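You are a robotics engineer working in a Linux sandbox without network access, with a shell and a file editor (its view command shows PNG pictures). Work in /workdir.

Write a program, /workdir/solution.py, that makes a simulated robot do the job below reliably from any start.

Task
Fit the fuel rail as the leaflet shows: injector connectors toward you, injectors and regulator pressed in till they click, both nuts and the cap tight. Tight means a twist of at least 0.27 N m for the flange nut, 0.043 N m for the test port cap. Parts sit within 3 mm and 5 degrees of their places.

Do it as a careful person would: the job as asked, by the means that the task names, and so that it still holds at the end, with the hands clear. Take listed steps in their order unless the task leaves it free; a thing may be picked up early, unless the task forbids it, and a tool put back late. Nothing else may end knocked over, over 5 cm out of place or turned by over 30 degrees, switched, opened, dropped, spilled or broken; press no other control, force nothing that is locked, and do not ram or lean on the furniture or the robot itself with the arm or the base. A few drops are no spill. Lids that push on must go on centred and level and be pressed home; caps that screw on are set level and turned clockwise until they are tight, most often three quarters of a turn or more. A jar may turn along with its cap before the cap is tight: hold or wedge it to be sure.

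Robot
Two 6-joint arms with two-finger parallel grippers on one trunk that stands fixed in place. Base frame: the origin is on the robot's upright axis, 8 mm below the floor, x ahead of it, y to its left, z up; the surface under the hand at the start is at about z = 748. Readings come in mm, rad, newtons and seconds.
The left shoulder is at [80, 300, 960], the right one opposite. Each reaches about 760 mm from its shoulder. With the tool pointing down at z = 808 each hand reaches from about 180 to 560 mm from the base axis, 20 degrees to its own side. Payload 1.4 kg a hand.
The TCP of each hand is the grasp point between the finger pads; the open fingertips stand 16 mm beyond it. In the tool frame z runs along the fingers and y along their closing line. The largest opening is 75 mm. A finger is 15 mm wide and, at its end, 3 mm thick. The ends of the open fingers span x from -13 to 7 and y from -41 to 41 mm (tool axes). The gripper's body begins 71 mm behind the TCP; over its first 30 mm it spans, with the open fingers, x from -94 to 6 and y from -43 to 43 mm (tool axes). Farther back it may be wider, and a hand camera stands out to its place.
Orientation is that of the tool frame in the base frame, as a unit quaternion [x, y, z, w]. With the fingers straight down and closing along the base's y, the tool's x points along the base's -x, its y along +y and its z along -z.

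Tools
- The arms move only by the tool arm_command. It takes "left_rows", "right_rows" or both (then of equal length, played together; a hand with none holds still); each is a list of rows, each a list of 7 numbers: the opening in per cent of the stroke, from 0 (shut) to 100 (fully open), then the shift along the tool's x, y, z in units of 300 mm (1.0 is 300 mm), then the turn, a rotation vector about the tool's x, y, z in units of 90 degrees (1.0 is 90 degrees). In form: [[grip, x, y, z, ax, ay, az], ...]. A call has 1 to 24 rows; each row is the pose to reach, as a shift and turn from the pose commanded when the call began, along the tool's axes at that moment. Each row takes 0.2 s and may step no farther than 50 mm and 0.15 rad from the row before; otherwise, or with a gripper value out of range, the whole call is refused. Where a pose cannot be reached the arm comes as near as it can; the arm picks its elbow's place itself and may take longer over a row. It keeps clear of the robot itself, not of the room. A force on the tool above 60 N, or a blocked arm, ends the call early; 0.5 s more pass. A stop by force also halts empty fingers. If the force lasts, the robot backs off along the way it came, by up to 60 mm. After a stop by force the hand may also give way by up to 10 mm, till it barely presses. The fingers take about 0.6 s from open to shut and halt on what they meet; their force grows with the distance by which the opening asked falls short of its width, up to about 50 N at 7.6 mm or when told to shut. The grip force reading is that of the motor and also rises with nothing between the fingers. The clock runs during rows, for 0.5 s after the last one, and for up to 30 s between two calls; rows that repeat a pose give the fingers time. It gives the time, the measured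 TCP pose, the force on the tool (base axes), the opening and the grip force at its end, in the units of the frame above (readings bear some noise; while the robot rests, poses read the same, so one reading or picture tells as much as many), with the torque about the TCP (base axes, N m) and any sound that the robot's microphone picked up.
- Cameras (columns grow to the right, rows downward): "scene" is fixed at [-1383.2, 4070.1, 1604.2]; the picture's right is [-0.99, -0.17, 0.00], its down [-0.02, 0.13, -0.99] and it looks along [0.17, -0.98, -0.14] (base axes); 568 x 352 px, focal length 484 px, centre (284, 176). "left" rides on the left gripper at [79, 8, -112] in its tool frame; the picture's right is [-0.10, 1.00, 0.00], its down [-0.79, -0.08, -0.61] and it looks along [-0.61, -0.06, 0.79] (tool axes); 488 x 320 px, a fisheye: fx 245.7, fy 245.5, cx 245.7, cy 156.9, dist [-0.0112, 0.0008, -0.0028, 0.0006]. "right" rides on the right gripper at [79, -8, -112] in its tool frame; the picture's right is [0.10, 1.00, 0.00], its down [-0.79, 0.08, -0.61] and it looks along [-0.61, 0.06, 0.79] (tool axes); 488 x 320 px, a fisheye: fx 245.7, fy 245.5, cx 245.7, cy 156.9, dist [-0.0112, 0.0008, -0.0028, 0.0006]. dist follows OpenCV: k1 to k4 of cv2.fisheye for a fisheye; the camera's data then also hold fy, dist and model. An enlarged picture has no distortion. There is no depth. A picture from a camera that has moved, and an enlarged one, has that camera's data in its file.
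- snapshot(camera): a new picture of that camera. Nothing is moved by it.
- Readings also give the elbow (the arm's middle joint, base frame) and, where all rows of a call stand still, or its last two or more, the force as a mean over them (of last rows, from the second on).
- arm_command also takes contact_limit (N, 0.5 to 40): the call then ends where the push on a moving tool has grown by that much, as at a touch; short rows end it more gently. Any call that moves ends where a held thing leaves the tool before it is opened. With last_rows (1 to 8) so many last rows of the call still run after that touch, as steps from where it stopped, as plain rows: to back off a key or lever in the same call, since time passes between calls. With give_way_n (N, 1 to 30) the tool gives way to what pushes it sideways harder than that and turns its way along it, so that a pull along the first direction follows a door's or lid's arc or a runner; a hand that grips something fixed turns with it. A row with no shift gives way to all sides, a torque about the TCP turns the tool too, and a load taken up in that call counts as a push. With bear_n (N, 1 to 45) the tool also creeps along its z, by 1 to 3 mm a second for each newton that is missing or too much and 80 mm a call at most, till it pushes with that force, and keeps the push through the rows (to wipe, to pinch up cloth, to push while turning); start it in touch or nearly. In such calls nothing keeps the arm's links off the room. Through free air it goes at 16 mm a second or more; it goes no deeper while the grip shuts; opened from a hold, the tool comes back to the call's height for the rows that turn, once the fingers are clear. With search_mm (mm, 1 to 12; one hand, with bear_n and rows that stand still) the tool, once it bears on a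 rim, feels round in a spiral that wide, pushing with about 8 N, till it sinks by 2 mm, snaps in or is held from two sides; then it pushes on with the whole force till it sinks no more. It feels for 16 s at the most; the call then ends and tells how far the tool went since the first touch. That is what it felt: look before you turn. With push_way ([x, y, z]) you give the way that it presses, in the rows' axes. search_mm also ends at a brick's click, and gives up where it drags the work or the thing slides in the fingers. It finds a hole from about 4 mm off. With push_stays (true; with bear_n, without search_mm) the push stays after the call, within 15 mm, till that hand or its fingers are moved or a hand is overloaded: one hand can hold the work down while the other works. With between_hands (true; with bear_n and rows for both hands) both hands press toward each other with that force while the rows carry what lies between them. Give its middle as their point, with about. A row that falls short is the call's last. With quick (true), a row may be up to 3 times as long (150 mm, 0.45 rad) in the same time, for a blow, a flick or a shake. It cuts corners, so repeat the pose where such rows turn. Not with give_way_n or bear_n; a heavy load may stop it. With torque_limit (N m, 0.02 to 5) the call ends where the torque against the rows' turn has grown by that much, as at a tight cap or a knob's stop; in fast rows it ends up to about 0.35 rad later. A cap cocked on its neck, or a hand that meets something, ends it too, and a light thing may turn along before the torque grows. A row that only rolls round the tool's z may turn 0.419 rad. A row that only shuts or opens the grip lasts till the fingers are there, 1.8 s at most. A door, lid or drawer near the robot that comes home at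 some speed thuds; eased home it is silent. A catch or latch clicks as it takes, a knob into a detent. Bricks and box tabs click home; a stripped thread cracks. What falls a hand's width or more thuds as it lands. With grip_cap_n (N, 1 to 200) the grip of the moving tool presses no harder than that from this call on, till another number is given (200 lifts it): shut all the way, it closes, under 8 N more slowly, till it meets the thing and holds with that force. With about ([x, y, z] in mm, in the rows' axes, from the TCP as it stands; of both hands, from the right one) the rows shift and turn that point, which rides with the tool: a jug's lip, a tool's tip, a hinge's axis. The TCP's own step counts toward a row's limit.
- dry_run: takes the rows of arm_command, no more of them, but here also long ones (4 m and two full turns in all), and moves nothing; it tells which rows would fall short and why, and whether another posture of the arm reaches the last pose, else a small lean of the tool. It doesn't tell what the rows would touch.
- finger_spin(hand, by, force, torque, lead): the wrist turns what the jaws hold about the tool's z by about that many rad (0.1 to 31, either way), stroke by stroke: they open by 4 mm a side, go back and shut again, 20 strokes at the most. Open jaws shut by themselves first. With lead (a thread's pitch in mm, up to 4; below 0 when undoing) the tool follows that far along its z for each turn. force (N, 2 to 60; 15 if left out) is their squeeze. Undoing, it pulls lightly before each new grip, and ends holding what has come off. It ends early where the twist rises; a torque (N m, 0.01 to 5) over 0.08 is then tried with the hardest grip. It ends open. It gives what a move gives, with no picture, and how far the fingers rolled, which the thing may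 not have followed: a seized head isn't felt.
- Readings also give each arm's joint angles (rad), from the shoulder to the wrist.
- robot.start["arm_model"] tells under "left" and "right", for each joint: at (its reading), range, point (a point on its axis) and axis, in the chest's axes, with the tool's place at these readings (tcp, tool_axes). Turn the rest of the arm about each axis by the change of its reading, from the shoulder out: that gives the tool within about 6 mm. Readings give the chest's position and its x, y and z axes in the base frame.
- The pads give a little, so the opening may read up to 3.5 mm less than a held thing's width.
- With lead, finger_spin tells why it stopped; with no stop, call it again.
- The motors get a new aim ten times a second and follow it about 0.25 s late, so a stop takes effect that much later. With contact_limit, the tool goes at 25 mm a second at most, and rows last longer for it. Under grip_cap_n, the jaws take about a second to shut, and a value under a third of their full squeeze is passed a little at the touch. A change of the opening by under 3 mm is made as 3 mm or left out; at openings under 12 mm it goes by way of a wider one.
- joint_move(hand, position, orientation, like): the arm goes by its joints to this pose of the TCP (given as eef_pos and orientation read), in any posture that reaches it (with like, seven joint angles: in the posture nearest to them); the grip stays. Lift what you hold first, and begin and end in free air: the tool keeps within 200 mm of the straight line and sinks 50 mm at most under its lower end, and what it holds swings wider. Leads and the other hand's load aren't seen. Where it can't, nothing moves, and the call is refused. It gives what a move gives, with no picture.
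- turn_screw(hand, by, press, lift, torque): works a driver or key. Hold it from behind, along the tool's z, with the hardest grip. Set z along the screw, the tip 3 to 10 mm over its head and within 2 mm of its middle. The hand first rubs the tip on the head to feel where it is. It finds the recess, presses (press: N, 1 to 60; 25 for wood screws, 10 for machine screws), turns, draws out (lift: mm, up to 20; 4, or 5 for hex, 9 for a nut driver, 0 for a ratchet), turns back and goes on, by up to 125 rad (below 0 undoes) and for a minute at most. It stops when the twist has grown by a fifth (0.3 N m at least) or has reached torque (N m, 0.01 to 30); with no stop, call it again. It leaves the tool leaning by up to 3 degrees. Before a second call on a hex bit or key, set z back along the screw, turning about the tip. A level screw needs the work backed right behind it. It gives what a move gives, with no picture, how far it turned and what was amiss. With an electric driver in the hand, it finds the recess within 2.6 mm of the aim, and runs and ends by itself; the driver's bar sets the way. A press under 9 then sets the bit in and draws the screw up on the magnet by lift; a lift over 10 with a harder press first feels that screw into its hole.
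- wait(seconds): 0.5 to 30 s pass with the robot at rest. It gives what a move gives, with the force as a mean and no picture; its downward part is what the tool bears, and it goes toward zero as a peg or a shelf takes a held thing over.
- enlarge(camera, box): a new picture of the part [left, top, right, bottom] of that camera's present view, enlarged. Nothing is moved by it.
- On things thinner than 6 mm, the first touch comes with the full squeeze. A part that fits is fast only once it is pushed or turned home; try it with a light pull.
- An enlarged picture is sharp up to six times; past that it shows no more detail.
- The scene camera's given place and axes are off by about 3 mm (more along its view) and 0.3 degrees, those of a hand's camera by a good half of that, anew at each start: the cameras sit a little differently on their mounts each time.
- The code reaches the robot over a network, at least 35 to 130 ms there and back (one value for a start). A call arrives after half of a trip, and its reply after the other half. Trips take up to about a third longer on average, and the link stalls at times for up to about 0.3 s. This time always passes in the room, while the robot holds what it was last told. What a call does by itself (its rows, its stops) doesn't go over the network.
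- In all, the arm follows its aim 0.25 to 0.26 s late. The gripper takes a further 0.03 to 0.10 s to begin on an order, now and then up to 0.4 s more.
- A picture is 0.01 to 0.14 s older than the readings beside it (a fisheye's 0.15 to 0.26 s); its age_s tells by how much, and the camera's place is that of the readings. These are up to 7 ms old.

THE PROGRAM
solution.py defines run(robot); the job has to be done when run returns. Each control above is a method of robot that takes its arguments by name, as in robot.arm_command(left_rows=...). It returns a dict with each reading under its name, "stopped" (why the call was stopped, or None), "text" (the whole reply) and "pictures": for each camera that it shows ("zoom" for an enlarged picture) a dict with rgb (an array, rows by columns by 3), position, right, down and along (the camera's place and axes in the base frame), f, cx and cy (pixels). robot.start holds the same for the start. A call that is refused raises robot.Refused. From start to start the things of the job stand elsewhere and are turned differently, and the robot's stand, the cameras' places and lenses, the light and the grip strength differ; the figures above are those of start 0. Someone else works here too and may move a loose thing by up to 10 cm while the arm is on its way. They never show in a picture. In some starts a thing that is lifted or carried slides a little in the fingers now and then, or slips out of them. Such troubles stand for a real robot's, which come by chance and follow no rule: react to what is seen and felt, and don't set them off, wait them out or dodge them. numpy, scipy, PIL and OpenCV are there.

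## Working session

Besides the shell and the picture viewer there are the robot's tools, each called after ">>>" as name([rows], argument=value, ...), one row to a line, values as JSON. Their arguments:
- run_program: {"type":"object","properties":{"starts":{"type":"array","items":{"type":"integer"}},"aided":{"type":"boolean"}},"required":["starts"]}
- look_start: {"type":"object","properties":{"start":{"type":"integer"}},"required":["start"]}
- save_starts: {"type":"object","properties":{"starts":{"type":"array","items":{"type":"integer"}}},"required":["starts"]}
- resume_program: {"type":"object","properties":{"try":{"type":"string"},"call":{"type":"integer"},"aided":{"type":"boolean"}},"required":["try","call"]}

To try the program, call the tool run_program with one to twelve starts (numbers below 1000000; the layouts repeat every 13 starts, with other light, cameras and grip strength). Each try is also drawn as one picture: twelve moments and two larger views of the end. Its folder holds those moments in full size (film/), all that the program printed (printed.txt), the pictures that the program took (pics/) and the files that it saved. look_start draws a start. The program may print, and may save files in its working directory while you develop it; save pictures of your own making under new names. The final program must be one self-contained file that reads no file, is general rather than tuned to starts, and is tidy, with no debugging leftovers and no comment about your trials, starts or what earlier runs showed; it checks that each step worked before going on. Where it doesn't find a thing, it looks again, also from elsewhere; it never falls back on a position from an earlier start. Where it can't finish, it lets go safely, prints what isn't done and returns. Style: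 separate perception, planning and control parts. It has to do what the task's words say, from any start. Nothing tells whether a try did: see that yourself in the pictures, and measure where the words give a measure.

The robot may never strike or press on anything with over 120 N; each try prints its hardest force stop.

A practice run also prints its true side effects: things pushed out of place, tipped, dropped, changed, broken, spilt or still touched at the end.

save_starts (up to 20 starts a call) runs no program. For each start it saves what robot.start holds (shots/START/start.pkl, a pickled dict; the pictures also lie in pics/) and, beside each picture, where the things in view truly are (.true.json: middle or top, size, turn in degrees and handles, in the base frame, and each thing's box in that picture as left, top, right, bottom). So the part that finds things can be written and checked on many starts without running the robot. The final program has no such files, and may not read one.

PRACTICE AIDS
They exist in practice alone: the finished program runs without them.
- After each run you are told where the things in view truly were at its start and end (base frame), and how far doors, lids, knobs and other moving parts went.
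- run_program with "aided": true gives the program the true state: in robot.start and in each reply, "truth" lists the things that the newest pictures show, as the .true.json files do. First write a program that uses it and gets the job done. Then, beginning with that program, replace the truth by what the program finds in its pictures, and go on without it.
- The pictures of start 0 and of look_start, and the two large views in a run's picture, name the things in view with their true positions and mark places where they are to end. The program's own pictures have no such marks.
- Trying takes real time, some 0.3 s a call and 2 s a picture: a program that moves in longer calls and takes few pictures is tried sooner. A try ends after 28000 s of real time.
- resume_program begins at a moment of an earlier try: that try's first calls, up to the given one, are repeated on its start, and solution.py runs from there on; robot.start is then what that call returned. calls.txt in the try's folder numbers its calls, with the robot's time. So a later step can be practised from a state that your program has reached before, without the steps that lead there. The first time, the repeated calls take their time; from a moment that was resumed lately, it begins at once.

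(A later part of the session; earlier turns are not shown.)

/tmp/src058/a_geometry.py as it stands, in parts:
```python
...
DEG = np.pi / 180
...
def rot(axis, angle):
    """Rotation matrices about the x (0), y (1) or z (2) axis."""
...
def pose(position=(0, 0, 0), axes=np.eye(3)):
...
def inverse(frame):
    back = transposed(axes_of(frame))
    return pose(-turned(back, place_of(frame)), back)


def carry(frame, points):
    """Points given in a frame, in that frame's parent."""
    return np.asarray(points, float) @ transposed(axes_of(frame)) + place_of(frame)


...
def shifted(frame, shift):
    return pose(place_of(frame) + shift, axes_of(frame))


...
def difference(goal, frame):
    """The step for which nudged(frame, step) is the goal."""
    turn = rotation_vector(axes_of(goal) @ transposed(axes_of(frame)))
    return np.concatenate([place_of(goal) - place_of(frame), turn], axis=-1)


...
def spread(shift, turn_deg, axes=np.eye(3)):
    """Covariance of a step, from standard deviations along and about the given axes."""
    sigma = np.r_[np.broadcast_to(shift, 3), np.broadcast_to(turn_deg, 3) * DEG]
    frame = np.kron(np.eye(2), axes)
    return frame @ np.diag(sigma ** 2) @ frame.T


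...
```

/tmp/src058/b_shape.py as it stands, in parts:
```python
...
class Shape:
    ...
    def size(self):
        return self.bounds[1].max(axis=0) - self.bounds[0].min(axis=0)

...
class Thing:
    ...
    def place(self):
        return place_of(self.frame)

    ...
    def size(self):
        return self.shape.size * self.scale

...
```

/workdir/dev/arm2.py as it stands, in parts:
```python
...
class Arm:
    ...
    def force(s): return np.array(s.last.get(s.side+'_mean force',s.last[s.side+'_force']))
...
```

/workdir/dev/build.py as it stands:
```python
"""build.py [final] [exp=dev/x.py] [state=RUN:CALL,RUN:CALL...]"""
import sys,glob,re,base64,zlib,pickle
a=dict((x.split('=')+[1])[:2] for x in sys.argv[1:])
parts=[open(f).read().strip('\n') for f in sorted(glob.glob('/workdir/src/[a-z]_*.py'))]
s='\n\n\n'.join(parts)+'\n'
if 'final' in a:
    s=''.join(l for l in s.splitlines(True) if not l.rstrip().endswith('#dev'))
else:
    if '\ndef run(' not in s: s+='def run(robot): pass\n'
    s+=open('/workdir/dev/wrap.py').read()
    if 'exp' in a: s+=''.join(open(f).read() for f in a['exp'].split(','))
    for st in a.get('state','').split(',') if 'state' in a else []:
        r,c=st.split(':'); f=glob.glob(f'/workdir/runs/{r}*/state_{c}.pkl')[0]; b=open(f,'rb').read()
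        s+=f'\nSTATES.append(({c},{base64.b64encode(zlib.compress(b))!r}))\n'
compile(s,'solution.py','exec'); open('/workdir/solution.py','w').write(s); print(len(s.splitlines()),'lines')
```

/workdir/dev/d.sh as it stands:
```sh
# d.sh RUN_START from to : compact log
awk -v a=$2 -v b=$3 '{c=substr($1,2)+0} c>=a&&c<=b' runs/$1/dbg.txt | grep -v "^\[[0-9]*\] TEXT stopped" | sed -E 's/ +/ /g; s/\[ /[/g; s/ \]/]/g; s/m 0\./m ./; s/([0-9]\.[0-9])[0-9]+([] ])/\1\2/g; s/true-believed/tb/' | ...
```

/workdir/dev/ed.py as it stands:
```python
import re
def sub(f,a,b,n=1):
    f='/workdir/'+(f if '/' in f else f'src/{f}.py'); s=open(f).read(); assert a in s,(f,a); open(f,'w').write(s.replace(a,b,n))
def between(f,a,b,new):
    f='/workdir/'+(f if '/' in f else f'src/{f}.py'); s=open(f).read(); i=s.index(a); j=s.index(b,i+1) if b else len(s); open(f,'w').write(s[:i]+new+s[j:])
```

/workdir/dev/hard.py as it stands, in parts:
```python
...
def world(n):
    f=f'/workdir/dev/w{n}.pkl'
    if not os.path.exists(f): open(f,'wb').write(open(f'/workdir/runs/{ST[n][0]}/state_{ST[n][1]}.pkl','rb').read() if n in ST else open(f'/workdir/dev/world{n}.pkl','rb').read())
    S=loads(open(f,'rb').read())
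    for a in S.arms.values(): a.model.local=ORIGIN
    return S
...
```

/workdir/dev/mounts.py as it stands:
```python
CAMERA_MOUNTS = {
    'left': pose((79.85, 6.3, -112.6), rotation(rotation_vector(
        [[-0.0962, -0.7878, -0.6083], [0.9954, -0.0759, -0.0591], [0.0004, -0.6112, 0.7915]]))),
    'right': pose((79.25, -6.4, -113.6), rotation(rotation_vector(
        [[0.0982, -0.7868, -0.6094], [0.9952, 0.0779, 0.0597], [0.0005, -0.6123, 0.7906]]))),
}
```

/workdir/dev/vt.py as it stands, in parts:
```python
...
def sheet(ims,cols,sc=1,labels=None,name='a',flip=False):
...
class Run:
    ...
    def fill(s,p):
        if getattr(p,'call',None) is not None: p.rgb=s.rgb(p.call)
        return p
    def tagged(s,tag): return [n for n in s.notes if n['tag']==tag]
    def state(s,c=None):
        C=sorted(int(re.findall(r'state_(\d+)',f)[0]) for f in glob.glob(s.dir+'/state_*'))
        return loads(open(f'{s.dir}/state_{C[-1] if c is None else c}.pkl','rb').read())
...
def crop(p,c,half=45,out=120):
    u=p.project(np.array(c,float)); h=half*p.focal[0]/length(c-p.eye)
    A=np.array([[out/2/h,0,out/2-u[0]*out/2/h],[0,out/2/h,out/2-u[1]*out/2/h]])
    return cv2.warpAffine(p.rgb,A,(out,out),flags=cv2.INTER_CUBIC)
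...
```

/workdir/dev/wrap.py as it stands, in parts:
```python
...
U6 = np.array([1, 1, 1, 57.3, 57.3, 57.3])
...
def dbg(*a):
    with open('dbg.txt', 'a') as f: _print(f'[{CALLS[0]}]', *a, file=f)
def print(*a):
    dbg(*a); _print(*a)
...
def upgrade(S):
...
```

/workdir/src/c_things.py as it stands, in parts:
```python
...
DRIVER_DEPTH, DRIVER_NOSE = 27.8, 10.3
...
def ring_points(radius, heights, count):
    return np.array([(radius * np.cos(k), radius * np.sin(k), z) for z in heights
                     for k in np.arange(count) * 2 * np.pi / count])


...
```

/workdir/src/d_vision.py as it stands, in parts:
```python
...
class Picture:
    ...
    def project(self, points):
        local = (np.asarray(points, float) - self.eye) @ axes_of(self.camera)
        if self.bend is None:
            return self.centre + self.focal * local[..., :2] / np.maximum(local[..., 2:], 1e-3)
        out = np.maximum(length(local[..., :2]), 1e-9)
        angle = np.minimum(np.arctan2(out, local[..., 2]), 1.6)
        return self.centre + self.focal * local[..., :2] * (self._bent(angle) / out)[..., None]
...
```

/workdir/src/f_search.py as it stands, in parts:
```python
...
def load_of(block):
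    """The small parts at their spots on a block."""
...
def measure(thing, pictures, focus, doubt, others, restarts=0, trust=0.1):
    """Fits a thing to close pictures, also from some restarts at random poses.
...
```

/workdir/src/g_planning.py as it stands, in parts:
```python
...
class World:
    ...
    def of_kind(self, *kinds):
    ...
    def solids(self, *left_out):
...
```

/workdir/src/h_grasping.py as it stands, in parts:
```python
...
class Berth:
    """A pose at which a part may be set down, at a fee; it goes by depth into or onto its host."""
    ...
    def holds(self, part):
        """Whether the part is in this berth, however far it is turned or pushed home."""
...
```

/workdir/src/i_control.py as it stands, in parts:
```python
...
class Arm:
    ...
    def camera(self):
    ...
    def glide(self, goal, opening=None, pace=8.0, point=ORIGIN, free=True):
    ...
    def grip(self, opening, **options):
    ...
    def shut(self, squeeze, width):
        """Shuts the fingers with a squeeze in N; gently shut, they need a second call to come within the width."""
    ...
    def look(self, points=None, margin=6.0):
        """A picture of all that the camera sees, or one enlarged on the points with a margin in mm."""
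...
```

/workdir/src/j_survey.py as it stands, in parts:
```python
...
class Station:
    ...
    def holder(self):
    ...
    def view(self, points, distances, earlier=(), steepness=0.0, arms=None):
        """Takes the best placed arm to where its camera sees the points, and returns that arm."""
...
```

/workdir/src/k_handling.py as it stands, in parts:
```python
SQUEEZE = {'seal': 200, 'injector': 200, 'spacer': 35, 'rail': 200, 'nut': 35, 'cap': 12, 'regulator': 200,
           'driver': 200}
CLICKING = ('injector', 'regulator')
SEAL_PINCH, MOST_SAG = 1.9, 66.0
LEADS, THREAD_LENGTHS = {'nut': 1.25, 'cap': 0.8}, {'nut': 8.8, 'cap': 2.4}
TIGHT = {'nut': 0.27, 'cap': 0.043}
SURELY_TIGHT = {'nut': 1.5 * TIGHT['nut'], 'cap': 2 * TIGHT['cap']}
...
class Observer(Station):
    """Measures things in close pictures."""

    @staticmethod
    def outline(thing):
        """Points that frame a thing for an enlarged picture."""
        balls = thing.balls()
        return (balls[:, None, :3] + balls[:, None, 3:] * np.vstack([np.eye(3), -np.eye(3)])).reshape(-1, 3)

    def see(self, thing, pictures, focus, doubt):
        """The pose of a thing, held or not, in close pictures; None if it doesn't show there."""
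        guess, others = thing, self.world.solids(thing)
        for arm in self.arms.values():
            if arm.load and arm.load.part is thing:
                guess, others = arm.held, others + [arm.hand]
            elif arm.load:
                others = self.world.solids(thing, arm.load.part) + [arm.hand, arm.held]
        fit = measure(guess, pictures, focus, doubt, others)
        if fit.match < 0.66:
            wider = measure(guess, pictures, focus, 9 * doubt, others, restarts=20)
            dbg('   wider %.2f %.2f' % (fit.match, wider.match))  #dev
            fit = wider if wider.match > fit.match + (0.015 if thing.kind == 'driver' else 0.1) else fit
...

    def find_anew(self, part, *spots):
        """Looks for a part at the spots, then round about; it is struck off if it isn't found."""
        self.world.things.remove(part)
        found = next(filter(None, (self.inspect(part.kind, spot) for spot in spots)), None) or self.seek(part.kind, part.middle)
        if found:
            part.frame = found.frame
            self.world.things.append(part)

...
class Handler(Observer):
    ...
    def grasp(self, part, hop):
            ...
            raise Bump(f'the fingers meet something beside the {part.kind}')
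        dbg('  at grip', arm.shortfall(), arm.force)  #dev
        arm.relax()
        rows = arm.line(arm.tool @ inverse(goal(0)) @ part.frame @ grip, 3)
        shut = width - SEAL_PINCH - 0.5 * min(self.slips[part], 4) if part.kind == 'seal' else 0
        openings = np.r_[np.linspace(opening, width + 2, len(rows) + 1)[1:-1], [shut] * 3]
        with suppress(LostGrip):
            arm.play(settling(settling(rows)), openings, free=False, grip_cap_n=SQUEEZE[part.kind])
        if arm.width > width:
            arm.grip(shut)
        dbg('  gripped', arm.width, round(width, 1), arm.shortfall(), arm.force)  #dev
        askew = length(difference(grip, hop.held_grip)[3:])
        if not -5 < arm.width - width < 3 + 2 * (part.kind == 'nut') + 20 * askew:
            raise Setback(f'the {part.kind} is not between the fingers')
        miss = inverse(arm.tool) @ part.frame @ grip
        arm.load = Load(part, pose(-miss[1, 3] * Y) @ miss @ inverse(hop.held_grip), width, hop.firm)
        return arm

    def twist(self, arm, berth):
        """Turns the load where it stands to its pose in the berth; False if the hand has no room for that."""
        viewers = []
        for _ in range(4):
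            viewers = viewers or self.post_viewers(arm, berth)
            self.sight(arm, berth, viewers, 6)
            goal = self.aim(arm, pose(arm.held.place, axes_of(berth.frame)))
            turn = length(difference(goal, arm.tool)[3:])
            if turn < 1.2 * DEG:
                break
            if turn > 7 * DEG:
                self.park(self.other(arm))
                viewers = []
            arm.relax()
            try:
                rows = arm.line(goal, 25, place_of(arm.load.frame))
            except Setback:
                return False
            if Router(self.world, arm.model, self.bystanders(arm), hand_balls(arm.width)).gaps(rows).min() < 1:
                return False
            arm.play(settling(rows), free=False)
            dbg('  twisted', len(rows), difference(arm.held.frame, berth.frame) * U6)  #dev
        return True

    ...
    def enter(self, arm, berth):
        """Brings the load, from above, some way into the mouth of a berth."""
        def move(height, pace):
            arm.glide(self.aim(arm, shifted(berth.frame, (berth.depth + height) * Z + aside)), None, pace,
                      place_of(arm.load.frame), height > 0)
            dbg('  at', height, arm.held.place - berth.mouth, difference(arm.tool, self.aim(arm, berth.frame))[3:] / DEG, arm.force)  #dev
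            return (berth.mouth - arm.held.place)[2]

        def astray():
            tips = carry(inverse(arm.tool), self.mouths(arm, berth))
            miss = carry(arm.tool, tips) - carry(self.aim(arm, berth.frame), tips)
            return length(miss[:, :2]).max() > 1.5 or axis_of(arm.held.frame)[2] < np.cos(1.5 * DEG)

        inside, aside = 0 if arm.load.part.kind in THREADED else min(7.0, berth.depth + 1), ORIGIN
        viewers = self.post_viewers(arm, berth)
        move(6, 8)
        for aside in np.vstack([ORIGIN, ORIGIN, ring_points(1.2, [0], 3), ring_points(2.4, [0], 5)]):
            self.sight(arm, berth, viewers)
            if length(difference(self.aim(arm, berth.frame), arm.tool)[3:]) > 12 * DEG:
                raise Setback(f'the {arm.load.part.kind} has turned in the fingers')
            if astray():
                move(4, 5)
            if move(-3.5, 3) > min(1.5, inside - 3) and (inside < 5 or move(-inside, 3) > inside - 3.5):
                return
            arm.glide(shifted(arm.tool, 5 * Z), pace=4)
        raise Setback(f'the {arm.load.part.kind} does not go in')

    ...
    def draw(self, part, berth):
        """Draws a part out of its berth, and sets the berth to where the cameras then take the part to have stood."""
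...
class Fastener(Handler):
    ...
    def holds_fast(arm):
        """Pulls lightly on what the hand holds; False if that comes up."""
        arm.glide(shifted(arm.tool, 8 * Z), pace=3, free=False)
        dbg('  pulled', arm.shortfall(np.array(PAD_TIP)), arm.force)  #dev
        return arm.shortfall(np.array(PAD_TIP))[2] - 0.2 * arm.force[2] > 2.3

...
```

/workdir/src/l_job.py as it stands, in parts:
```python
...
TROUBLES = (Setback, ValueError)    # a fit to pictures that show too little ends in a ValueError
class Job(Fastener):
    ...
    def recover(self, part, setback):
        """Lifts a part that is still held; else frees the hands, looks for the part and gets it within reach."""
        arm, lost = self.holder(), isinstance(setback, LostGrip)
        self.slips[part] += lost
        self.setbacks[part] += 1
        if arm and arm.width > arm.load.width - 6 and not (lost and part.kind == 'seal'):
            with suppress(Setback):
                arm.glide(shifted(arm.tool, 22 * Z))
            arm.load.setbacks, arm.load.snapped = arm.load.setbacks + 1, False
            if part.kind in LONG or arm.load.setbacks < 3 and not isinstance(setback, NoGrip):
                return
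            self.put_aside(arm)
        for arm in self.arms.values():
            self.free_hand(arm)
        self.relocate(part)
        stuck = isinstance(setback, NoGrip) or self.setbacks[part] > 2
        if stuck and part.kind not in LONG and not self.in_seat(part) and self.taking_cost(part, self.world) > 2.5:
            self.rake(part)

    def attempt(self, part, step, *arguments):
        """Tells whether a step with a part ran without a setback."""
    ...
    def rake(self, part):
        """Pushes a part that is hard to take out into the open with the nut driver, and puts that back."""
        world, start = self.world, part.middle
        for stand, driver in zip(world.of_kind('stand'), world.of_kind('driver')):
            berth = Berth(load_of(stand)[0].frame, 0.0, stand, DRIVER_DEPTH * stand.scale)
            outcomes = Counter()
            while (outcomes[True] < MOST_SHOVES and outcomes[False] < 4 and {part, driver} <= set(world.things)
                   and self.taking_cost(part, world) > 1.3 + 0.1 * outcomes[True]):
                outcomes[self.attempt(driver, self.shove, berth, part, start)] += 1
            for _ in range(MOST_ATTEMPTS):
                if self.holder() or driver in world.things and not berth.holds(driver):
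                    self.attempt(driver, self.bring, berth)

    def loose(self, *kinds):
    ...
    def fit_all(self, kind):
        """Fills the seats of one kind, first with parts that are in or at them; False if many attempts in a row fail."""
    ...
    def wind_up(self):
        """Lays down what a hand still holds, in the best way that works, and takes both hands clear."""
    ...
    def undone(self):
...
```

```bash
cd /workdir; cat > /tmp/e.py <<'E'
exec(open('/workdir/dev/ed.py').read())
sub('k_handling','''        if arm.width > width:
            arm.grip(shut)
        dbg('  gripped\'''','''        if arm.width > width:
            arm.grip(shut)
        if part.kind == 'nut':
            self.get_off_flange(arm, width)
        dbg('  gripped\'''')
sub('k_handling','''    def twist(self, arm, berth):''','''    @staticmethod
    def get_off_flange(arm, width):
        """Grips a nut anew, higher up, while the fingers hold only its flange, from which they would slip."""
        for _ in range(3):
            if arm.width > width + 0.8:
                dbg('  on flange', arm.width)  #dev
                arm.grip(width + 11)
                arm.glide(shifted(arm.tool, 1.3 * Z), pace=2)
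                arm.shut(SQUEEZE['nut'], width)

    def twist(self, arm, berth):''')
sub('k_handling','''            if move(-3.5, 3) > min(1.5, inside - 3) and (inside < 5 or move(-inside, 3) > inside - 3.5):
                return
''','''            if move(-3.5, 3) > min(1.5, inside - 3):
                if inside < 5 or move(-inside, 3) > inside - 3.5 + FLEX * max(arm.force[2] - 3, 0):
                    return
''')
sub('k_handling','''SEAL_PINCH, MOST_SAG = 1.9, 66.0
''','''SEAL_PINCH, MOST_SAG = 1.9, 66.0
FLEX = 0.2    # mm per N by which a blocked hand is read to go on
''')
sub('k_handling',"[2] - 0.2 * arm.force[2] > 2.3","[2] - FLEX * arm.force[2] > 2.3")
sub('k_handling','''    def find_anew(self, part, *spots):''','''    def follow_host(self, berth):
        """Measures a light host anew, as it may have been pushed aside, and takes its berth along."""
        host = berth.host
        picture = self.view(host.place + ring_points(host.size.max() / 2, [host.size[2] + 2], 6), (280, 340)).look(self.outline(host), 30)
        frame = self.see(host, [picture], berth.mouth, spread((8, 8, 1), (0.2, 0.2, 6)))
        if frame is not None:
            berth.frame, host.frame = shifted(berth.frame, carry(frame @ inverse(host.frame), berth.mouth) - berth.mouth), frame

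    def find_anew(self, part, *spots):''')
sub('l_job','''                if self.holder() or driver in world.things and not berth.holds(driver):
                    self.attempt(driver, self.bring, berth)
''','''                astray = self.holder() or driver in world.things and not berth.holds(driver)
                if astray and not self.attempt(driver, self.bring, berth):
                    with suppress(*TROUBLES):
                        self.follow_host(berth)
''')
sub('l_job','''        if arm and arm.width > arm.load.width - 6 and not (lost and part.kind == 'seal'):
            with suppress(Setback):
                arm.glide(shifted(arm.tool, 22 * Z))
            arm.load''','''        if arm and arm.width > 0.77 * arm.load.width and not (lost and part.kind == 'seal'):
            with suppress(Setback):
                arm.glide(shifted(arm.tool, 22 * Z), free=False)
            arm.load''')
E
python3 /tmp/e.py; for r in runs/06[012]_*; do awk '/ plan /{k=$3} /gripped/{printf "%s %.2f\n", k, $3/$4}' $r/dbg.txt; done | sort | awk '{if($2>0.1){ if(!($1 in lo)||$2<lo[$1])lo[$1]=$2; if($2>hi[$1])hi[$1]=$2; if($2<0.86) s[$1]=s[$1]" "$2}} END{for(k in lo)print k,lo[k],hi[k],s[k]}'; grep -h "left the tool" runs/05[2-9]_*/dbg.txt runs/06*/dbg.txt | grep SETBACK | wc -l; for r in runs/05[2-9]_* runs/06*_*; do awk -v n=$(basename $r) '/ plan /{k=$3} /SETBACK.*left the tool/{print n,$1,k, "| prev:", substr(p,1,60)} !/TEXT/{p=$0}' $r/dbg.txt; done | sed -E 's/ +/ /g'
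```

```text
spacer 0.93 1.00 
driver 0.97 1.09 
cap 0.94 1.00 
nut 0.90 1.24 
rail 0.97 0.99 
regulator 0.16 1.08  0.16
seal 0.77 1.47  0.77 0.81 0.83 0.83 0.83 0.84 0.84 0.84 0.84 0.84 0.84 0.85 0.85 0.85 0.85 0.85
injector 0.86 1.14 
46
052_start40 [315] injector | prev: [314] gripped 20.6 21.5 [-0.42 1.82 0.44] [0.58 6.11 1.8
052_start41 [681] nut | prev: [678] see nut m 0.66 n 206 [ 0.01 -0.01 -0.32] [ 0.01 0
052_start41 [777] nut | prev: [776] sight [-0.76 -2.66 3.5 ] nut true-believed [ 4.62 -
052_start46 [1004] nut | prev: [1001] see nut m 0.76 n 173 [-0.01 0. -0.8 ] [-0. -
052_start48 [141] injector | prev: [140] gripped 18.4 19.7 [-1.03 0.74 -0.71] [-2.98 0.65 
052_start50 [380] injector | prev: [379] gripped 19.4 20.3 [-0.22 -1.32 0.27] [-4.16 0.78 
052_start51 [378] injector | prev: [377] gripped 12.7 13.5 [-0.45 -0.05 -0.4 ] [ 0.34 -0.09 -
055_start65 [939] nut | prev: [935] see nut m 0.65 n 221 [-0. 0.02 -0.28] [ -0.01 
055_start65 [1204] nut | prev: [1202] see nut m 0.74 n 224 [ 0.01 -0. -0.11] [0.01 0.
055_start66 [696] nut | prev: [694] see nut m 0.81 n 233 [ 0.01 0.01 -0.02] [-0. 0
055_start66 [847] nut | prev: [845] see nut m 0.84 n 234 [ 0. -0.03 -0.17] [ 0.01 0
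055_start67 [562] injector | prev: [561] see held injector m 0.81 n 453 [ 0.51 0.92 -0.03] 
055_start67 [809] nut | prev: [806] see nut m 0.78 n 198 [ 0.01 -0.01 0.37] [0.01 0.0
055_start67 [990] nut | prev: [988] see nut m 0.81 n 235 [-0.01 0. 0.23] [ 0. -0
055_start68 [948] nut | prev: [946] see nut m 0.85 n 235 [-0.02 0.01 0.02] [ 0. -0
055_start71 [793] nut | prev: [791] see nut m 0.77 n 181 [ 0. -0. -0.09] [-0. 0
055_start73 [1058] nut | prev: [1056] see nut m 0.85 n 227 [-0.01 0. 0.04] [ 0. -
055_start75 [132] seal | prev: [131] at grip [-0.17 0.52 0.1 ] [-7.2 -0.3 1.5]
055_start75 [640] nut | prev: [638] see nut m 0.78 n 217 [ 0.01 -0.01 0.1 ] [ 0. 0
056_start78 [264] seal | prev: [263] at -3.5 [-2.35 0.71 -1.52] [-0. 0.24 -0.08] [-6.
056_start78 [385] seal | prev: [384] at grip [-0.84 -0.04 0.02] [-5.7 -9.1 1.2]
056_start79 [397] seal | prev: [396] at grip [-0.66 -0.53 0.76] [ 0.5 -0.3 1.4]
056_start79 [407] seal | prev: [406] at grip [-0.46 -0.88 0.12] [-1.5 -4.8 1.6]
056_start79 [527] seal | prev: [526] at grip [0.89 0.81 2.15] [-6.8 -7.4 1.5]
056_start79 [537] seal | prev: [536] at grip [ 0.03 -0.29 -0.79] [-6.3 -5.7 0.7]
056_start80 [375] injector | prev: [374] see held injector m 0.74 n 405 [ 0.09 0.04 -0.85] 
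056_start80 [923] nut | prev: [921] see nut m 0.75 n 228 [ 0.01 0. -0.09] [0. 0.0
056_start81 [766] nut | prev: [763] see nut m 0.75 n 189 [ 0. -0.01 0.33] [ 0. -0
056_start82 [898] nut | prev: [894] see nut m 0.74 n 154 [ 0. -0. 0.03] [0. 0. 
056_start82 [927] nut | prev: [925] see nut m 0.79 n 80 [-0. 0. -0.18] [-0. -0.
056_start82 [1062] nut | prev: [1060] see nut m 0.80 n 191 [-0. 0. 0.28] [ -0.01 
056_start85 [1088] nut | prev: [1085] see nut m 0.82 n 168 [-0.01 0. 0.17] [ -0. 
056_start85 [1253] nut | prev: [1250] see nut m 0.75 n 209 [ 0.17 -0.16 2.48] [ 0. 
056_start85 [1522] regulator | prev: [1521] see held regulator m 0.83 n 437 [ 0.36 -0.07 0.69
058_start91 [964] nut | prev: [963] at 4 [ 0.15 -0.8 2.53] [-0.23 0.15 -0.03] [ 5.2 
058_start93 [194] seal | prev: [193] gripped 19.2 20.8 [0. 0. 0.] [3.57 0.72 1.68]
058_start93 [319] seal | prev: [318] at -3.5 [-0.84 0.68 -1.88] [0.22 0.35 0.01] [-1.6 
060_start110 [426] seal | prev: [425] gripped 19.8 21.1 [ 1.16 -0.08 0.61] [ 5.6 -0.31 
060_start111 [358] seal | prev: [357] at -3.5 [-0.77 0.32 -1.77] [-0.01 0.11 0.01] [-4.
060_start116 [187] seal | prev: [186] at -3.5 [-1.05 -0.25 -2.52] [ 0.03 0.14 -0.2 ] [-4.
061_start118 [270] injector | prev: [269] gripped 20.6 21.4 [-0.38 -0.78 -0.76] [-8.08 0.98 
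061_start118 [927] nut | prev: [922] at -3.5 [ 0.01 0.1 -4.7 ] [-0.1 -0.1 0.04] [ 0.
061_start123 [211] seal | prev: [210] gripped 19.9 21.0 [0. 0. 0.] [-0.78 -0.5 0.06]
062_start130 [637] seal | prev: [634] at -3.5 [-0.42 -0.55 -2.65] [-0.22 -0.04 -0.21] [-3.
062_start131 [279] seal | prev: [277] at -3.5 [-0.32 0.14 -1.53] [ 0.08 -0.1 0.14] [-2.
062_start133 [744] nut | prev: [743] at 4 [1.06 0.68 7.91] [ 0.34 -0.5 -0.02] [-4.9 -3.5
```

```bash
cd /workdir; cat > /tmp/e.py <<'E'
exec(open('/workdir/dev/ed.py').read())
between('k_handling','''        host = berth.host
        picture = self.view(''','''    def find_anew''','''        host = berth.host
        arm = self.view(host.place + ring_points(host.size.max() / 3, [host.size[2] + 2], 6), (280, 340))
        frame = self.see(host, [arm.look(self.outline(host), 30)], berth.mouth, spread((8, 8, 2), (0.2, 0.2, 6)))
        if frame is not None:
            berth.frame = shifted(berth.frame, carry(frame @ inverse(host.frame), berth.mouth) - berth.mouth)
            host.frame = frame

''')
E
python3 /tmp/e.py; cat > dev/x8.py <<'E'

def experiment(robot, S):
    upgrade(S)
    S.fit_all('nut')
    world = S.world; stand, driver = world.of_kind('stand')[0], world.of_kind('driver')[0]
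    berth = Berth(load_of(stand)[0].frame, 0.0, stand, DRIVER_DEPTH * stand.scale)
    arm = S.draw(driver, berth)
    arm.glide(shifted(arm.tool, 22 * Z))
    real = stand.frame
    move = pose(berth.mouth + (9, -12, 0), rot(2, 7 * DEG)) @ pose(-berth.mouth)
    stand.frame, berth.frame = move @ stand.frame, shifted(berth.frame, np.array((9, -12, 0.)))
    S.follow_host(berth)
    dbg('FOLLOWED', difference(stand.frame, real) * U6)
    for _ in range(5):
        if S.attempt(driver, S.bring, berth): break
        S.follow_host(berth)
    S.wind_up(); print('UNDONE', S.undone())
E
python3 dev/build.py exp=dev/x8.py state=062_start133:723
```

```text
3759 lines
```

>>> resume_program(try="062_start133", call=723)

```text
start 133: the program ran to its end; ended at 2608 s after 479 calls; force stops 0; side effects: none; picture: runs/063_start133/film.png
truly, at the start (base frame, mm): injector seal middle [431.0, 234.0, 763.0], turned -67.0 degrees; injector seal middle [486.0, 257.0, 763.0], turned -67.0 degrees; injector seal middle [541.0, 281.0, 763.0], turned -67.0 degrees; injector seal middle [596.0, 304.0, 763.0], turned -67.0 degrees; fuel rail middle [395.0, -80.0, 754.0], turned -95.0 degrees; rail spacer middle [345.0, -320.0, 764.0], turned -91.0 degrees; rail spacer middle [404.0, -322.0, 764.0], turned -91.0 degrees; green injector middle [570.0, 87.0, 750.0], turned -110.0 degrees; green injector middle [666.0, 280.0, 741.0], turned -153.0 degrees; green injector middle [283.0, 256.0, 741.0], turned 179.0 degrees; green injector middle [513.0, 333.0, 741.0], turned -10.0 degrees; flange nut middle [343.0, -384.0, 755.0], turned -91.0 degrees; flange nut middle [403.0, -385.0, 755.0], turned -91.0 degrees; pressure regulator middle [469.0,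 -327.0, 767.0], turned -91.0 degrees; test port cap middle [468.0, -387.0, 759.0], turned -91.0 degrees; rail parts block middle [433.0, -354.0, 745.0], turned -91.0 degrees
truly, at the end (base frame, mm): injector seal middle [491.0, -210.0, 802.0], turned -59.0 degrees; injector seal middle [491.0, -125.0, 802.0], turned -150.0 degrees; injector seal middle [488.0, 44.0, 802.0], turned 28.0 degrees; injector seal middle [490.0, -41.0, 802.0], turned -119.0 degrees; fuel rail middle [511.0, -73.0, 872.0], turned -90.0 degrees; rail spacer middle [533.0, -168.0, 851.0], turned -135.0 degrees; rail spacer middle [532.0, 2.0, 851.0], turned -119.0 degrees; green injector middle [480.0, 43.0, 826.0], turned -87.0 degrees; green injector middle [482.0, -41.0, 826.0], turned -92.0 degrees; green injector middle [484.0, -212.0, 826.0], turned -74.0 degrees; green injector middle [483.0, -126.0, 826.0], turned -89.0 degrees; flange nut middle [533.0, -167.0, 871.0], turned 28.0 degrees; flange nut middle [531.0, 2.0, 871.0], turned 50.0 degrees; pressure regulator middle [469.0, -327.0, 767.0], turned -91.0 degrees; test port cap middle [468.0, -387.0, 759.0], turned -91.0 degrees; nut driver middle [465.0, -520.0, 804.0], turned -91.0 degrees
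UNDONE ['1 cap', '1 regulator']
```

```bash
cd /workdir; grep -n "flange\|gripped\|FOLLOWED\|SETBACK\|RESULT\|crank" runs/063_start133/dbg.txt | sed -E 's/ +/ /g' | cut -c1-120; bash dev/d.sh 062_start133 356 724 | grep "plan\|RESULT\|SETB\|twisted"
```

```text
6:[730] on flange 15.9
7:[733] gripped 12.0 13.0 [ 0.92 -0.43 0.09] [ 1.73 -1. -0.63]
18:[750] crank left 119.99999999999999 49.999999999999986
103:[939] RESULT 0.9 mm 0.4 deg None
109:[947] gripped 12.0 13.0 [-0.27 0.2 -0.12] [-0.15 0.57 0.9 ]
122:[965] crank right 119.99999999999999 15.000000000000018
199:[1143] RESULT 0.6 mm 0.2 deg None
205:[1149] gripped 24.6 24.9 [-0.58 -0.04 -0.76] [-2.99 2.14 0.91]
213:[1162] FOLLOWED [-1.43 3.4 -1.91 0. 0.05 -0.12]
[356] plan injector 5.9 Lw13@0,8(34/17>35/20)ly338,15 Rw40@-8,45(20/5>70/0)boss Rw22@0,37(15/0>15/0)
[373] plan injector 3.2 Rw40@-8,45(20/5>70/0)boss Rw22@0,37(15/0>15/0)
[401] plan injector 1.2 Rw22@0,37(14/0>15/0)
[418] twisted 13 [1.2 -1.3 3.2 -0.3 -0.2 -0.3]
[425] twisted 4 [-0.6 1.4 1.7 0.2 0.3 -0.0]
[438] RESULT 0.4 mm 1.1 deg None
[438] plan injector 3.1 Lw22@0,29(50/24>44/0)boss Lw22@0,48(15/0>15/0)
[463] plan injector 1.3 Lw22@0,48(14/0>15/0)
[480] twisted 24 [1.0 -0.0 1.9 0.0 -0.2 -0.2]
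[497] RESULT 0.5 mm .7 deg None
[497] plan injector 4.5 Lw22@0,32(4/4>5/5)ly352,29 Rw40@-8,45(20/5>70/0)boss Rw40@-8,39(9/0>9/0)
[512] plan injector 3.2 Rw40@-8,45(20/5>70/0)boss Rw40@-8,39(9/0>9/0)
[541] plan injector 1.2 Rw40@-8,39(9/0>9/0)
[557] twisted 11 [-0.4 0.5 3.6 -0.0 0.0 0.0]
[571] RESULT 1.3 mm 1.2 deg None
[571] plan injector 3.0 Lw40@-8,45(29/3>59/0)boss Rw22@2,51(15/0>15/0)
[597] plan injector 1.4 Rw22@2,51(15/0>15/0)
[615] twisted 32 [0.1 -0.6 3.9 -0.1 0.0 -0.1]
[621] twisted 3 [-0.4 0.2 3.1 -0.1 0.2 0.0]
[624] twisted 3 [0.3 0.1 3.1 -0.1 0.1 0.0]
[636] RESULT 0.8 mm 1.0 deg None
[637] plan spacer 1.1 R(29/0>29/0)
[663] RESULT 0.5 mm .4 deg None
[663] plan spacer 1.0 R(19/0>19/0)
[689] RESULT 1.1 mm .3 deg None
[690] plan rail 1.0 R(19/0>20/0)
[699] plan rail 1.0 R(16/0>16/0)
[722] RESULT 1.1 mm .3 deg None
[723] plan nut 1.5 R(34/0>35/0)
```

View /workdir/runs/063_start133/film.png

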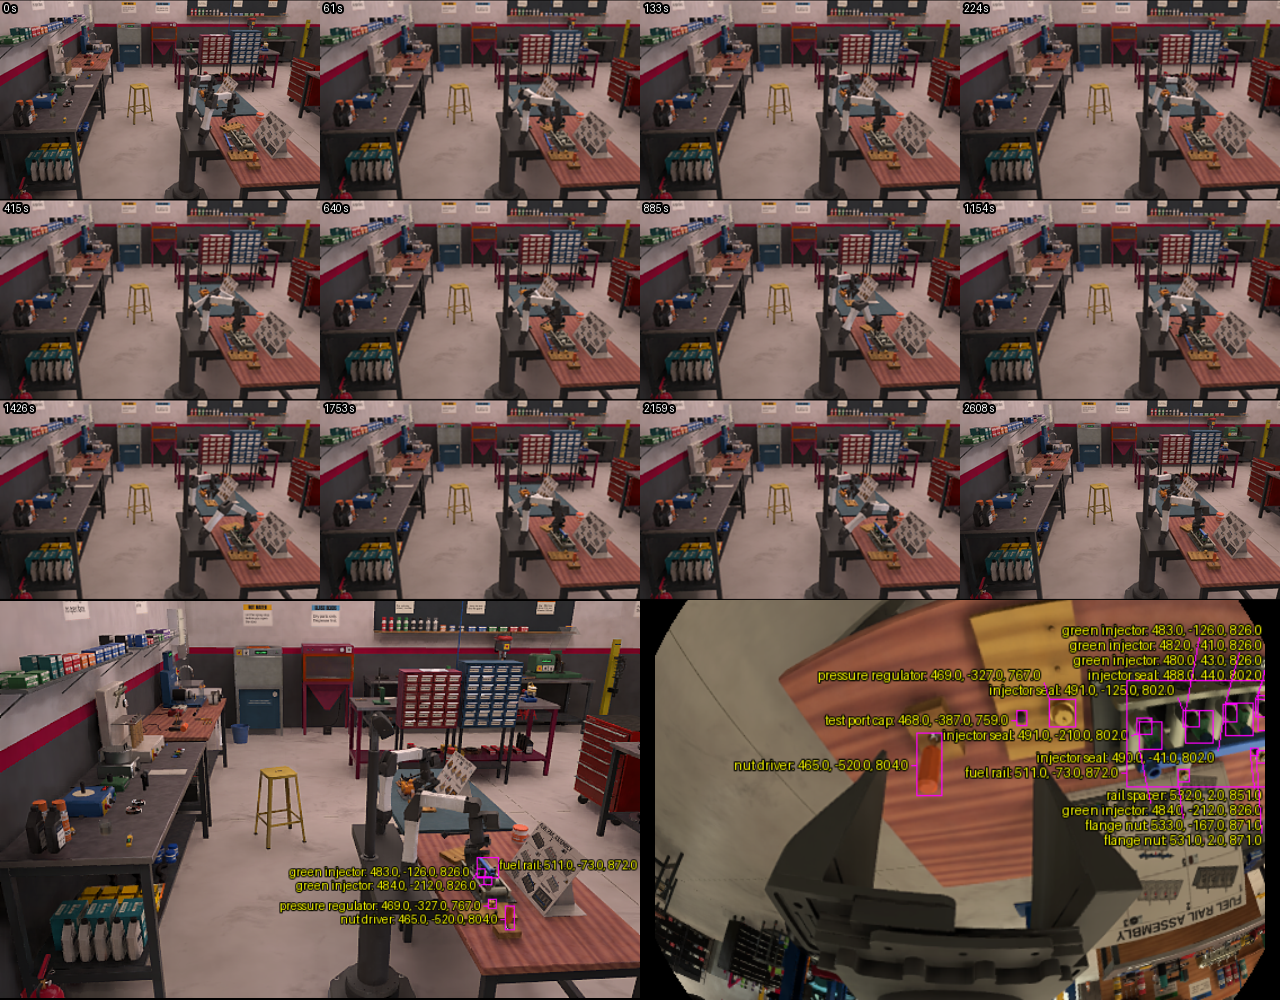

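```bash
cd /workdir; cat dev/vt.py | head -70; ls runs/063_start133/pics | head -3;  ls runs/063_start133/pics | wc -l
```

```text
import pickle,glob,sys,os,time
for f in sorted(glob.glob('/workdir/src/[a-z]_*.py')): exec(compile(open(f).read(),f,'exec'))
exec(open('/workdir/dev/mounts.py').read())
np.set_printoptions(precision=2,suppress=True,linewidth=170)
def loadlog(n): return pickle.load(open(glob.glob(f'/workdir/runs/{n}*/log.pkl')[0],'rb'))
def sheet(ims,cols,sc=1,labels=None,name='a',flip=False):
    out=[]
    for k,im in enumerate(ims):
        im=im[...,::-1] if im.ndim==3 else np.dstack([im]*3)
        if flip: im=im[::-1,::-1]
        im=cv2.resize(np.ascontiguousarray(im),None,fx=sc,fy=sc,interpolation=cv2.INTER_AREA if sc<1 else cv2.INTER_CUBIC)
        if labels is not None: cv2.putText(im,str(labels[k]),(3,14),0,.5,(0,255,255),1)
        out.append(im)
    H=max(i.shape[0] for i in out); W=max(i.shape[1] for i in out); rows=-(-len(out)//cols); M=np.zeros((rows*H,cols*W,3),np.uint8)
    for k,i in enumerate(out): M[k//cols*H:k//cols*H+i.shape[0],k%cols*W:k%cols*W+i.shape[1]]=i
    cv2.imwrite(f'/workdir/pics/{name}.png',M)
def readcam(d): return pose(d['position'],Rotation.from_matrix(np.stack([d['right'],d['down'],d['along']],1)).as_matrix())
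def readtool(st,side): return pose(st[side+'_eef_pos'],Rotation.from_quat(st[side+'_orientation']).as_matrix())
def overlay(pic,things,others=(),sc=1.5,pitch=5,handmask=False):
    im=cv2.resize(pic.rgb,None,fx=sc,fy=sc,interpolation=cv2.INTER_CUBIC)
    for t in things:
        tr=EdgeTrace(pic,t,[o for o in (*things,*others) if o is not t],pitch)
        for u,v in tr.pixels: cv2.circle(im,(int(((u+.5)*sc-.5)*16),int(((v+.5)*sc-.5)*16)),12,(255,0,0),-1,cv2.LINE_AA,4)
    if handmask:
        g=np.stack(np.meshgrid(np.arange(im.shape[1]),np.arange(im.shape[0])),-1).reshape(-1,2)
        m=np.isfinite(pic.hand.first_hit(pic.eye,pic.rays((g+.5)/sc-.5))).reshape(im.shape[:2]).astype(np.uint8)
        im[m!=cv2.erode(m,np.ones((2,2)))]=(0,255,0)
    return im

def run(robot): pass
_p0=print
exec(open('/workdir/dev/wrap.py').read())
print=_p0
def dbg(*a): print(*a)
def checkpoint(*a): pass
class Run:
    def __init__(s,n):
        s.dir=glob.glob(f'/workdir/runs/{n}'+('' if n.endswith('/') else '*'))[0]; s.log,N=pickle.load(open(s.dir+'/log.pkl','rb')); s.notes=[loads(b) for b in N]; s.by={e['call']:e for e in s.log}
    def rgb(s,call):
        F=sorted(glob.glob(s.dir+'/pics/*.png'),key=lambda f:int(os.path.basename(f).split('_')[0])); C=[e['call'] for e in s.log if e['name'] in('snapshot','enlarge')]
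        return cv2.imread(F[C.index(call)-len(C)])[...,::-1].copy()
    def fill(s,p):
        if getattr(p,'call',None) is not None: p.rgb=s.rgb(p.call)
        return p
    def tagged(s,tag): return [n for n in s.notes if n['tag']==tag]
    def state(s,c=None):
        C=sorted(int(re.findall(r'state_(\d+)',f)[0]) for f in glob.glob(s.dir+'/state_*'))
        return loads(open(f'{s.dir}/state_{C[-1] if c is None else c}.pkl','rb').read())
    def truth(s,upto=10**9):
        T=[]
        for e in s.log:
            if e['call']>upto: break
            for t in e['reply'].get('truth') or []:
                T=[u for u in T if not(u['name']==t['name'] and length(np.subtract(u['centre'],t['centre']))<8)]+[t]
        return T
def survey(n):
    R=Run(('020' if n<2 else '021')+f'_start{n}/'); S=R.state()
    P=[R.fill(p) for p in S.pictures()]
    return R,S,P
def crop(p,c,half=45,out=120):
    u=p.project(np.array(c,float)); h=half*p.focal[0]/length(c-p.eye)
    A=np.array([[out/2/h,0,out/2-u[0]*out/2/h],[0,out/2/h,out/2-u[1]*out/2/h]])
    return cv2.warpAffine(p.rgb,A,(out,out),flags=cv2.INTER_CUBIC)
NAMES={'injector seal':'seal','fuel rail':'rail','rail spacer':'spacer','green injector':'injector','flange nut':'nut','pressure regulator':'regulator','test port cap':'cap','injector block':'seal block','rail parts block':'parts block','leaflet':'leaflet','nut driver stand':'driver'}
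def allpics(R,S,upto=10**9):
    out=[]; last={}
    for e in R.log:
        if 'left_joint angles' in e['reply']: last=e['reply']
        if e['name']=='snapshot' and e['call']<=upto:
            arm=S.arms[e['kw']['camera']]; arm.column=None; arm._read(last); d=dict(e['reply']['pictures'][arm.side]); d['rgb']=R.rgb(e['call']); out.append(arm.blank_picture(d))
1001_zoom.json
1001_zoom.png
1002_zoom.json
264
```

```bash
cd /workdir; cat > /tmp/v.py <<'E'
exec(open('/workdir/dev/vt.py').read())
ims=[];lab=[]
for rn in ('062_start133','063_start133'):
    R=Run(rn); c=np.array([484,-212,832.]); seen=set(); L=[]
    for n in R.tagged('measure'):
        p=n['picture']
        if p.call in seen or p.call<600: continue
        seen.add(p.call)
        u=p.project(c[None])[0]
        if (u>30).all() and (u<np.array(p.size)-30).all() and (c-p.eye)@p.camera[:3,2]>0: L.append(p)
    print(rn,[p.call for p in L])
    for p in (L[:12] if rn[:3]=='062' else L[:6]+L[-2:]):
        R.fill(p); ims.append((255*(crop(p,c,50,300)/255.)**.7).astype(np.uint8)); lab.append(rn[:3]+' '+str(p.call))
sheet(ims,5,1,lab,flip=True)
E
python3 /tmp/v.py
```

```text
062_start133 [601, 602, 604, 608, 610, 611, 612, 616, 618, 619, 620, 622, 623, 625, 626, 636, 675, 678, 681, 701, 704, 707, 709, 1068, 1069]
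063_start133 [951, 953, 968, 970, 976, 982, 988, 994, 1000, 1008, 1016, 1024, 1031, 1037, 1046, 1054, 1065, 1072, 1080, 1086, 1094, 1101, 1108, 1121, 1133, 1143]
```

View /workdir/pics/a.png

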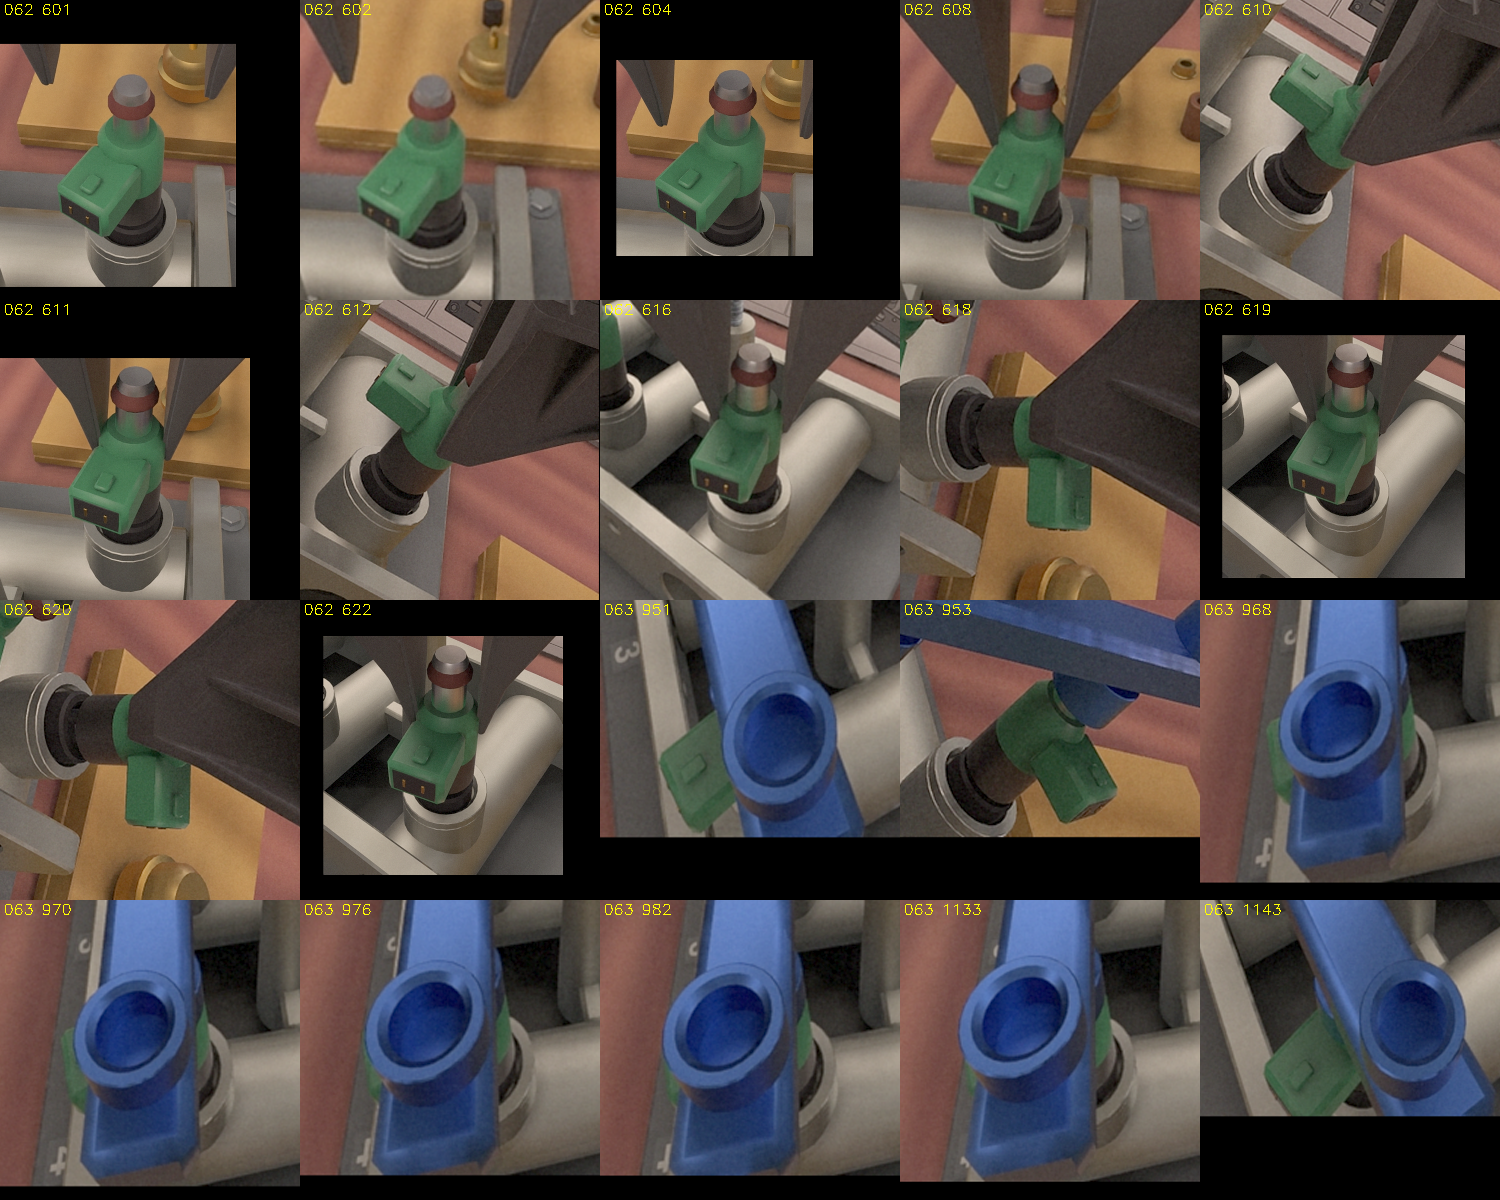

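```bash
cd /workdir; cat > /tmp/v.py <<'E'
exec(open('/workdir/dev/vt.py').read())
S=Run('062_start133').state(723); W=S.world
inj=min(W.of_kind('injector'),key=lambda t:t.place[1])
for rn,calls in (('062_start133',(636,675,678,701,704,709,1068,1069)),('063_start133',(951,953,1143))):
    R=Run(rn); seen=set()
    for n in R.tagged('measure'):
        p=n['picture']
        if p.call in calls and p.call not in seen:
            seen.add(p.call); R.fill(p)
            oth=[t for t in W.solids(inj) if p.call>720 or t.kind!='rail']
            f=measure(inj,[p],inj.middle,spread(1,(0.3,0.3,12)),oth,restarts=12)
            print(rn,p.call,'%.2f'%f.match,f.count,difference(f.thing.frame,inj.frame)*U6)
E
python3 /tmp/v.py
```

```text
062_start133 636 0.65 426 [ 0.7   0.44  0.83 -0.04  0.13 12.91]
062_start133 675 0.66 155 [ 0.85 -0.59  0.6   0.01  0.07 -1.84]
062_start133 678 0.68 183 [-0.35 -1.3   0.8   0.02  0.03 -6.02]
062_start133 701 0.26 112 [ 0.55  0.58 -0.07  0.    0.01  3.38]
062_start133 704 0.52 97 [-0.45 -0.22  0.19  0.01  0.   -1.17]
062_start133 709 0.42 184 [-0.81 -0.5   0.23  0.01  0.01 -3.27]
062_start133 1068 0.52 61 [-0.68 -0.05  0.3   0.    0.01 -0.22]
062_start133 1069 0.53 17 [-0.19  0.02  0.05  0.   -0.    0.12]
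063_start133 951 0.64 51 [-0.15  1.23 -0.34  0.03 -0.01 17.27]
063_start133 953 0.59 148 [  0.55  -2.68   1.27   0.    -0.   -13.86]
063_start133 1143 0.58 67 [ 0.07  1.74 -0.26  0.03  0.   17.98]
```

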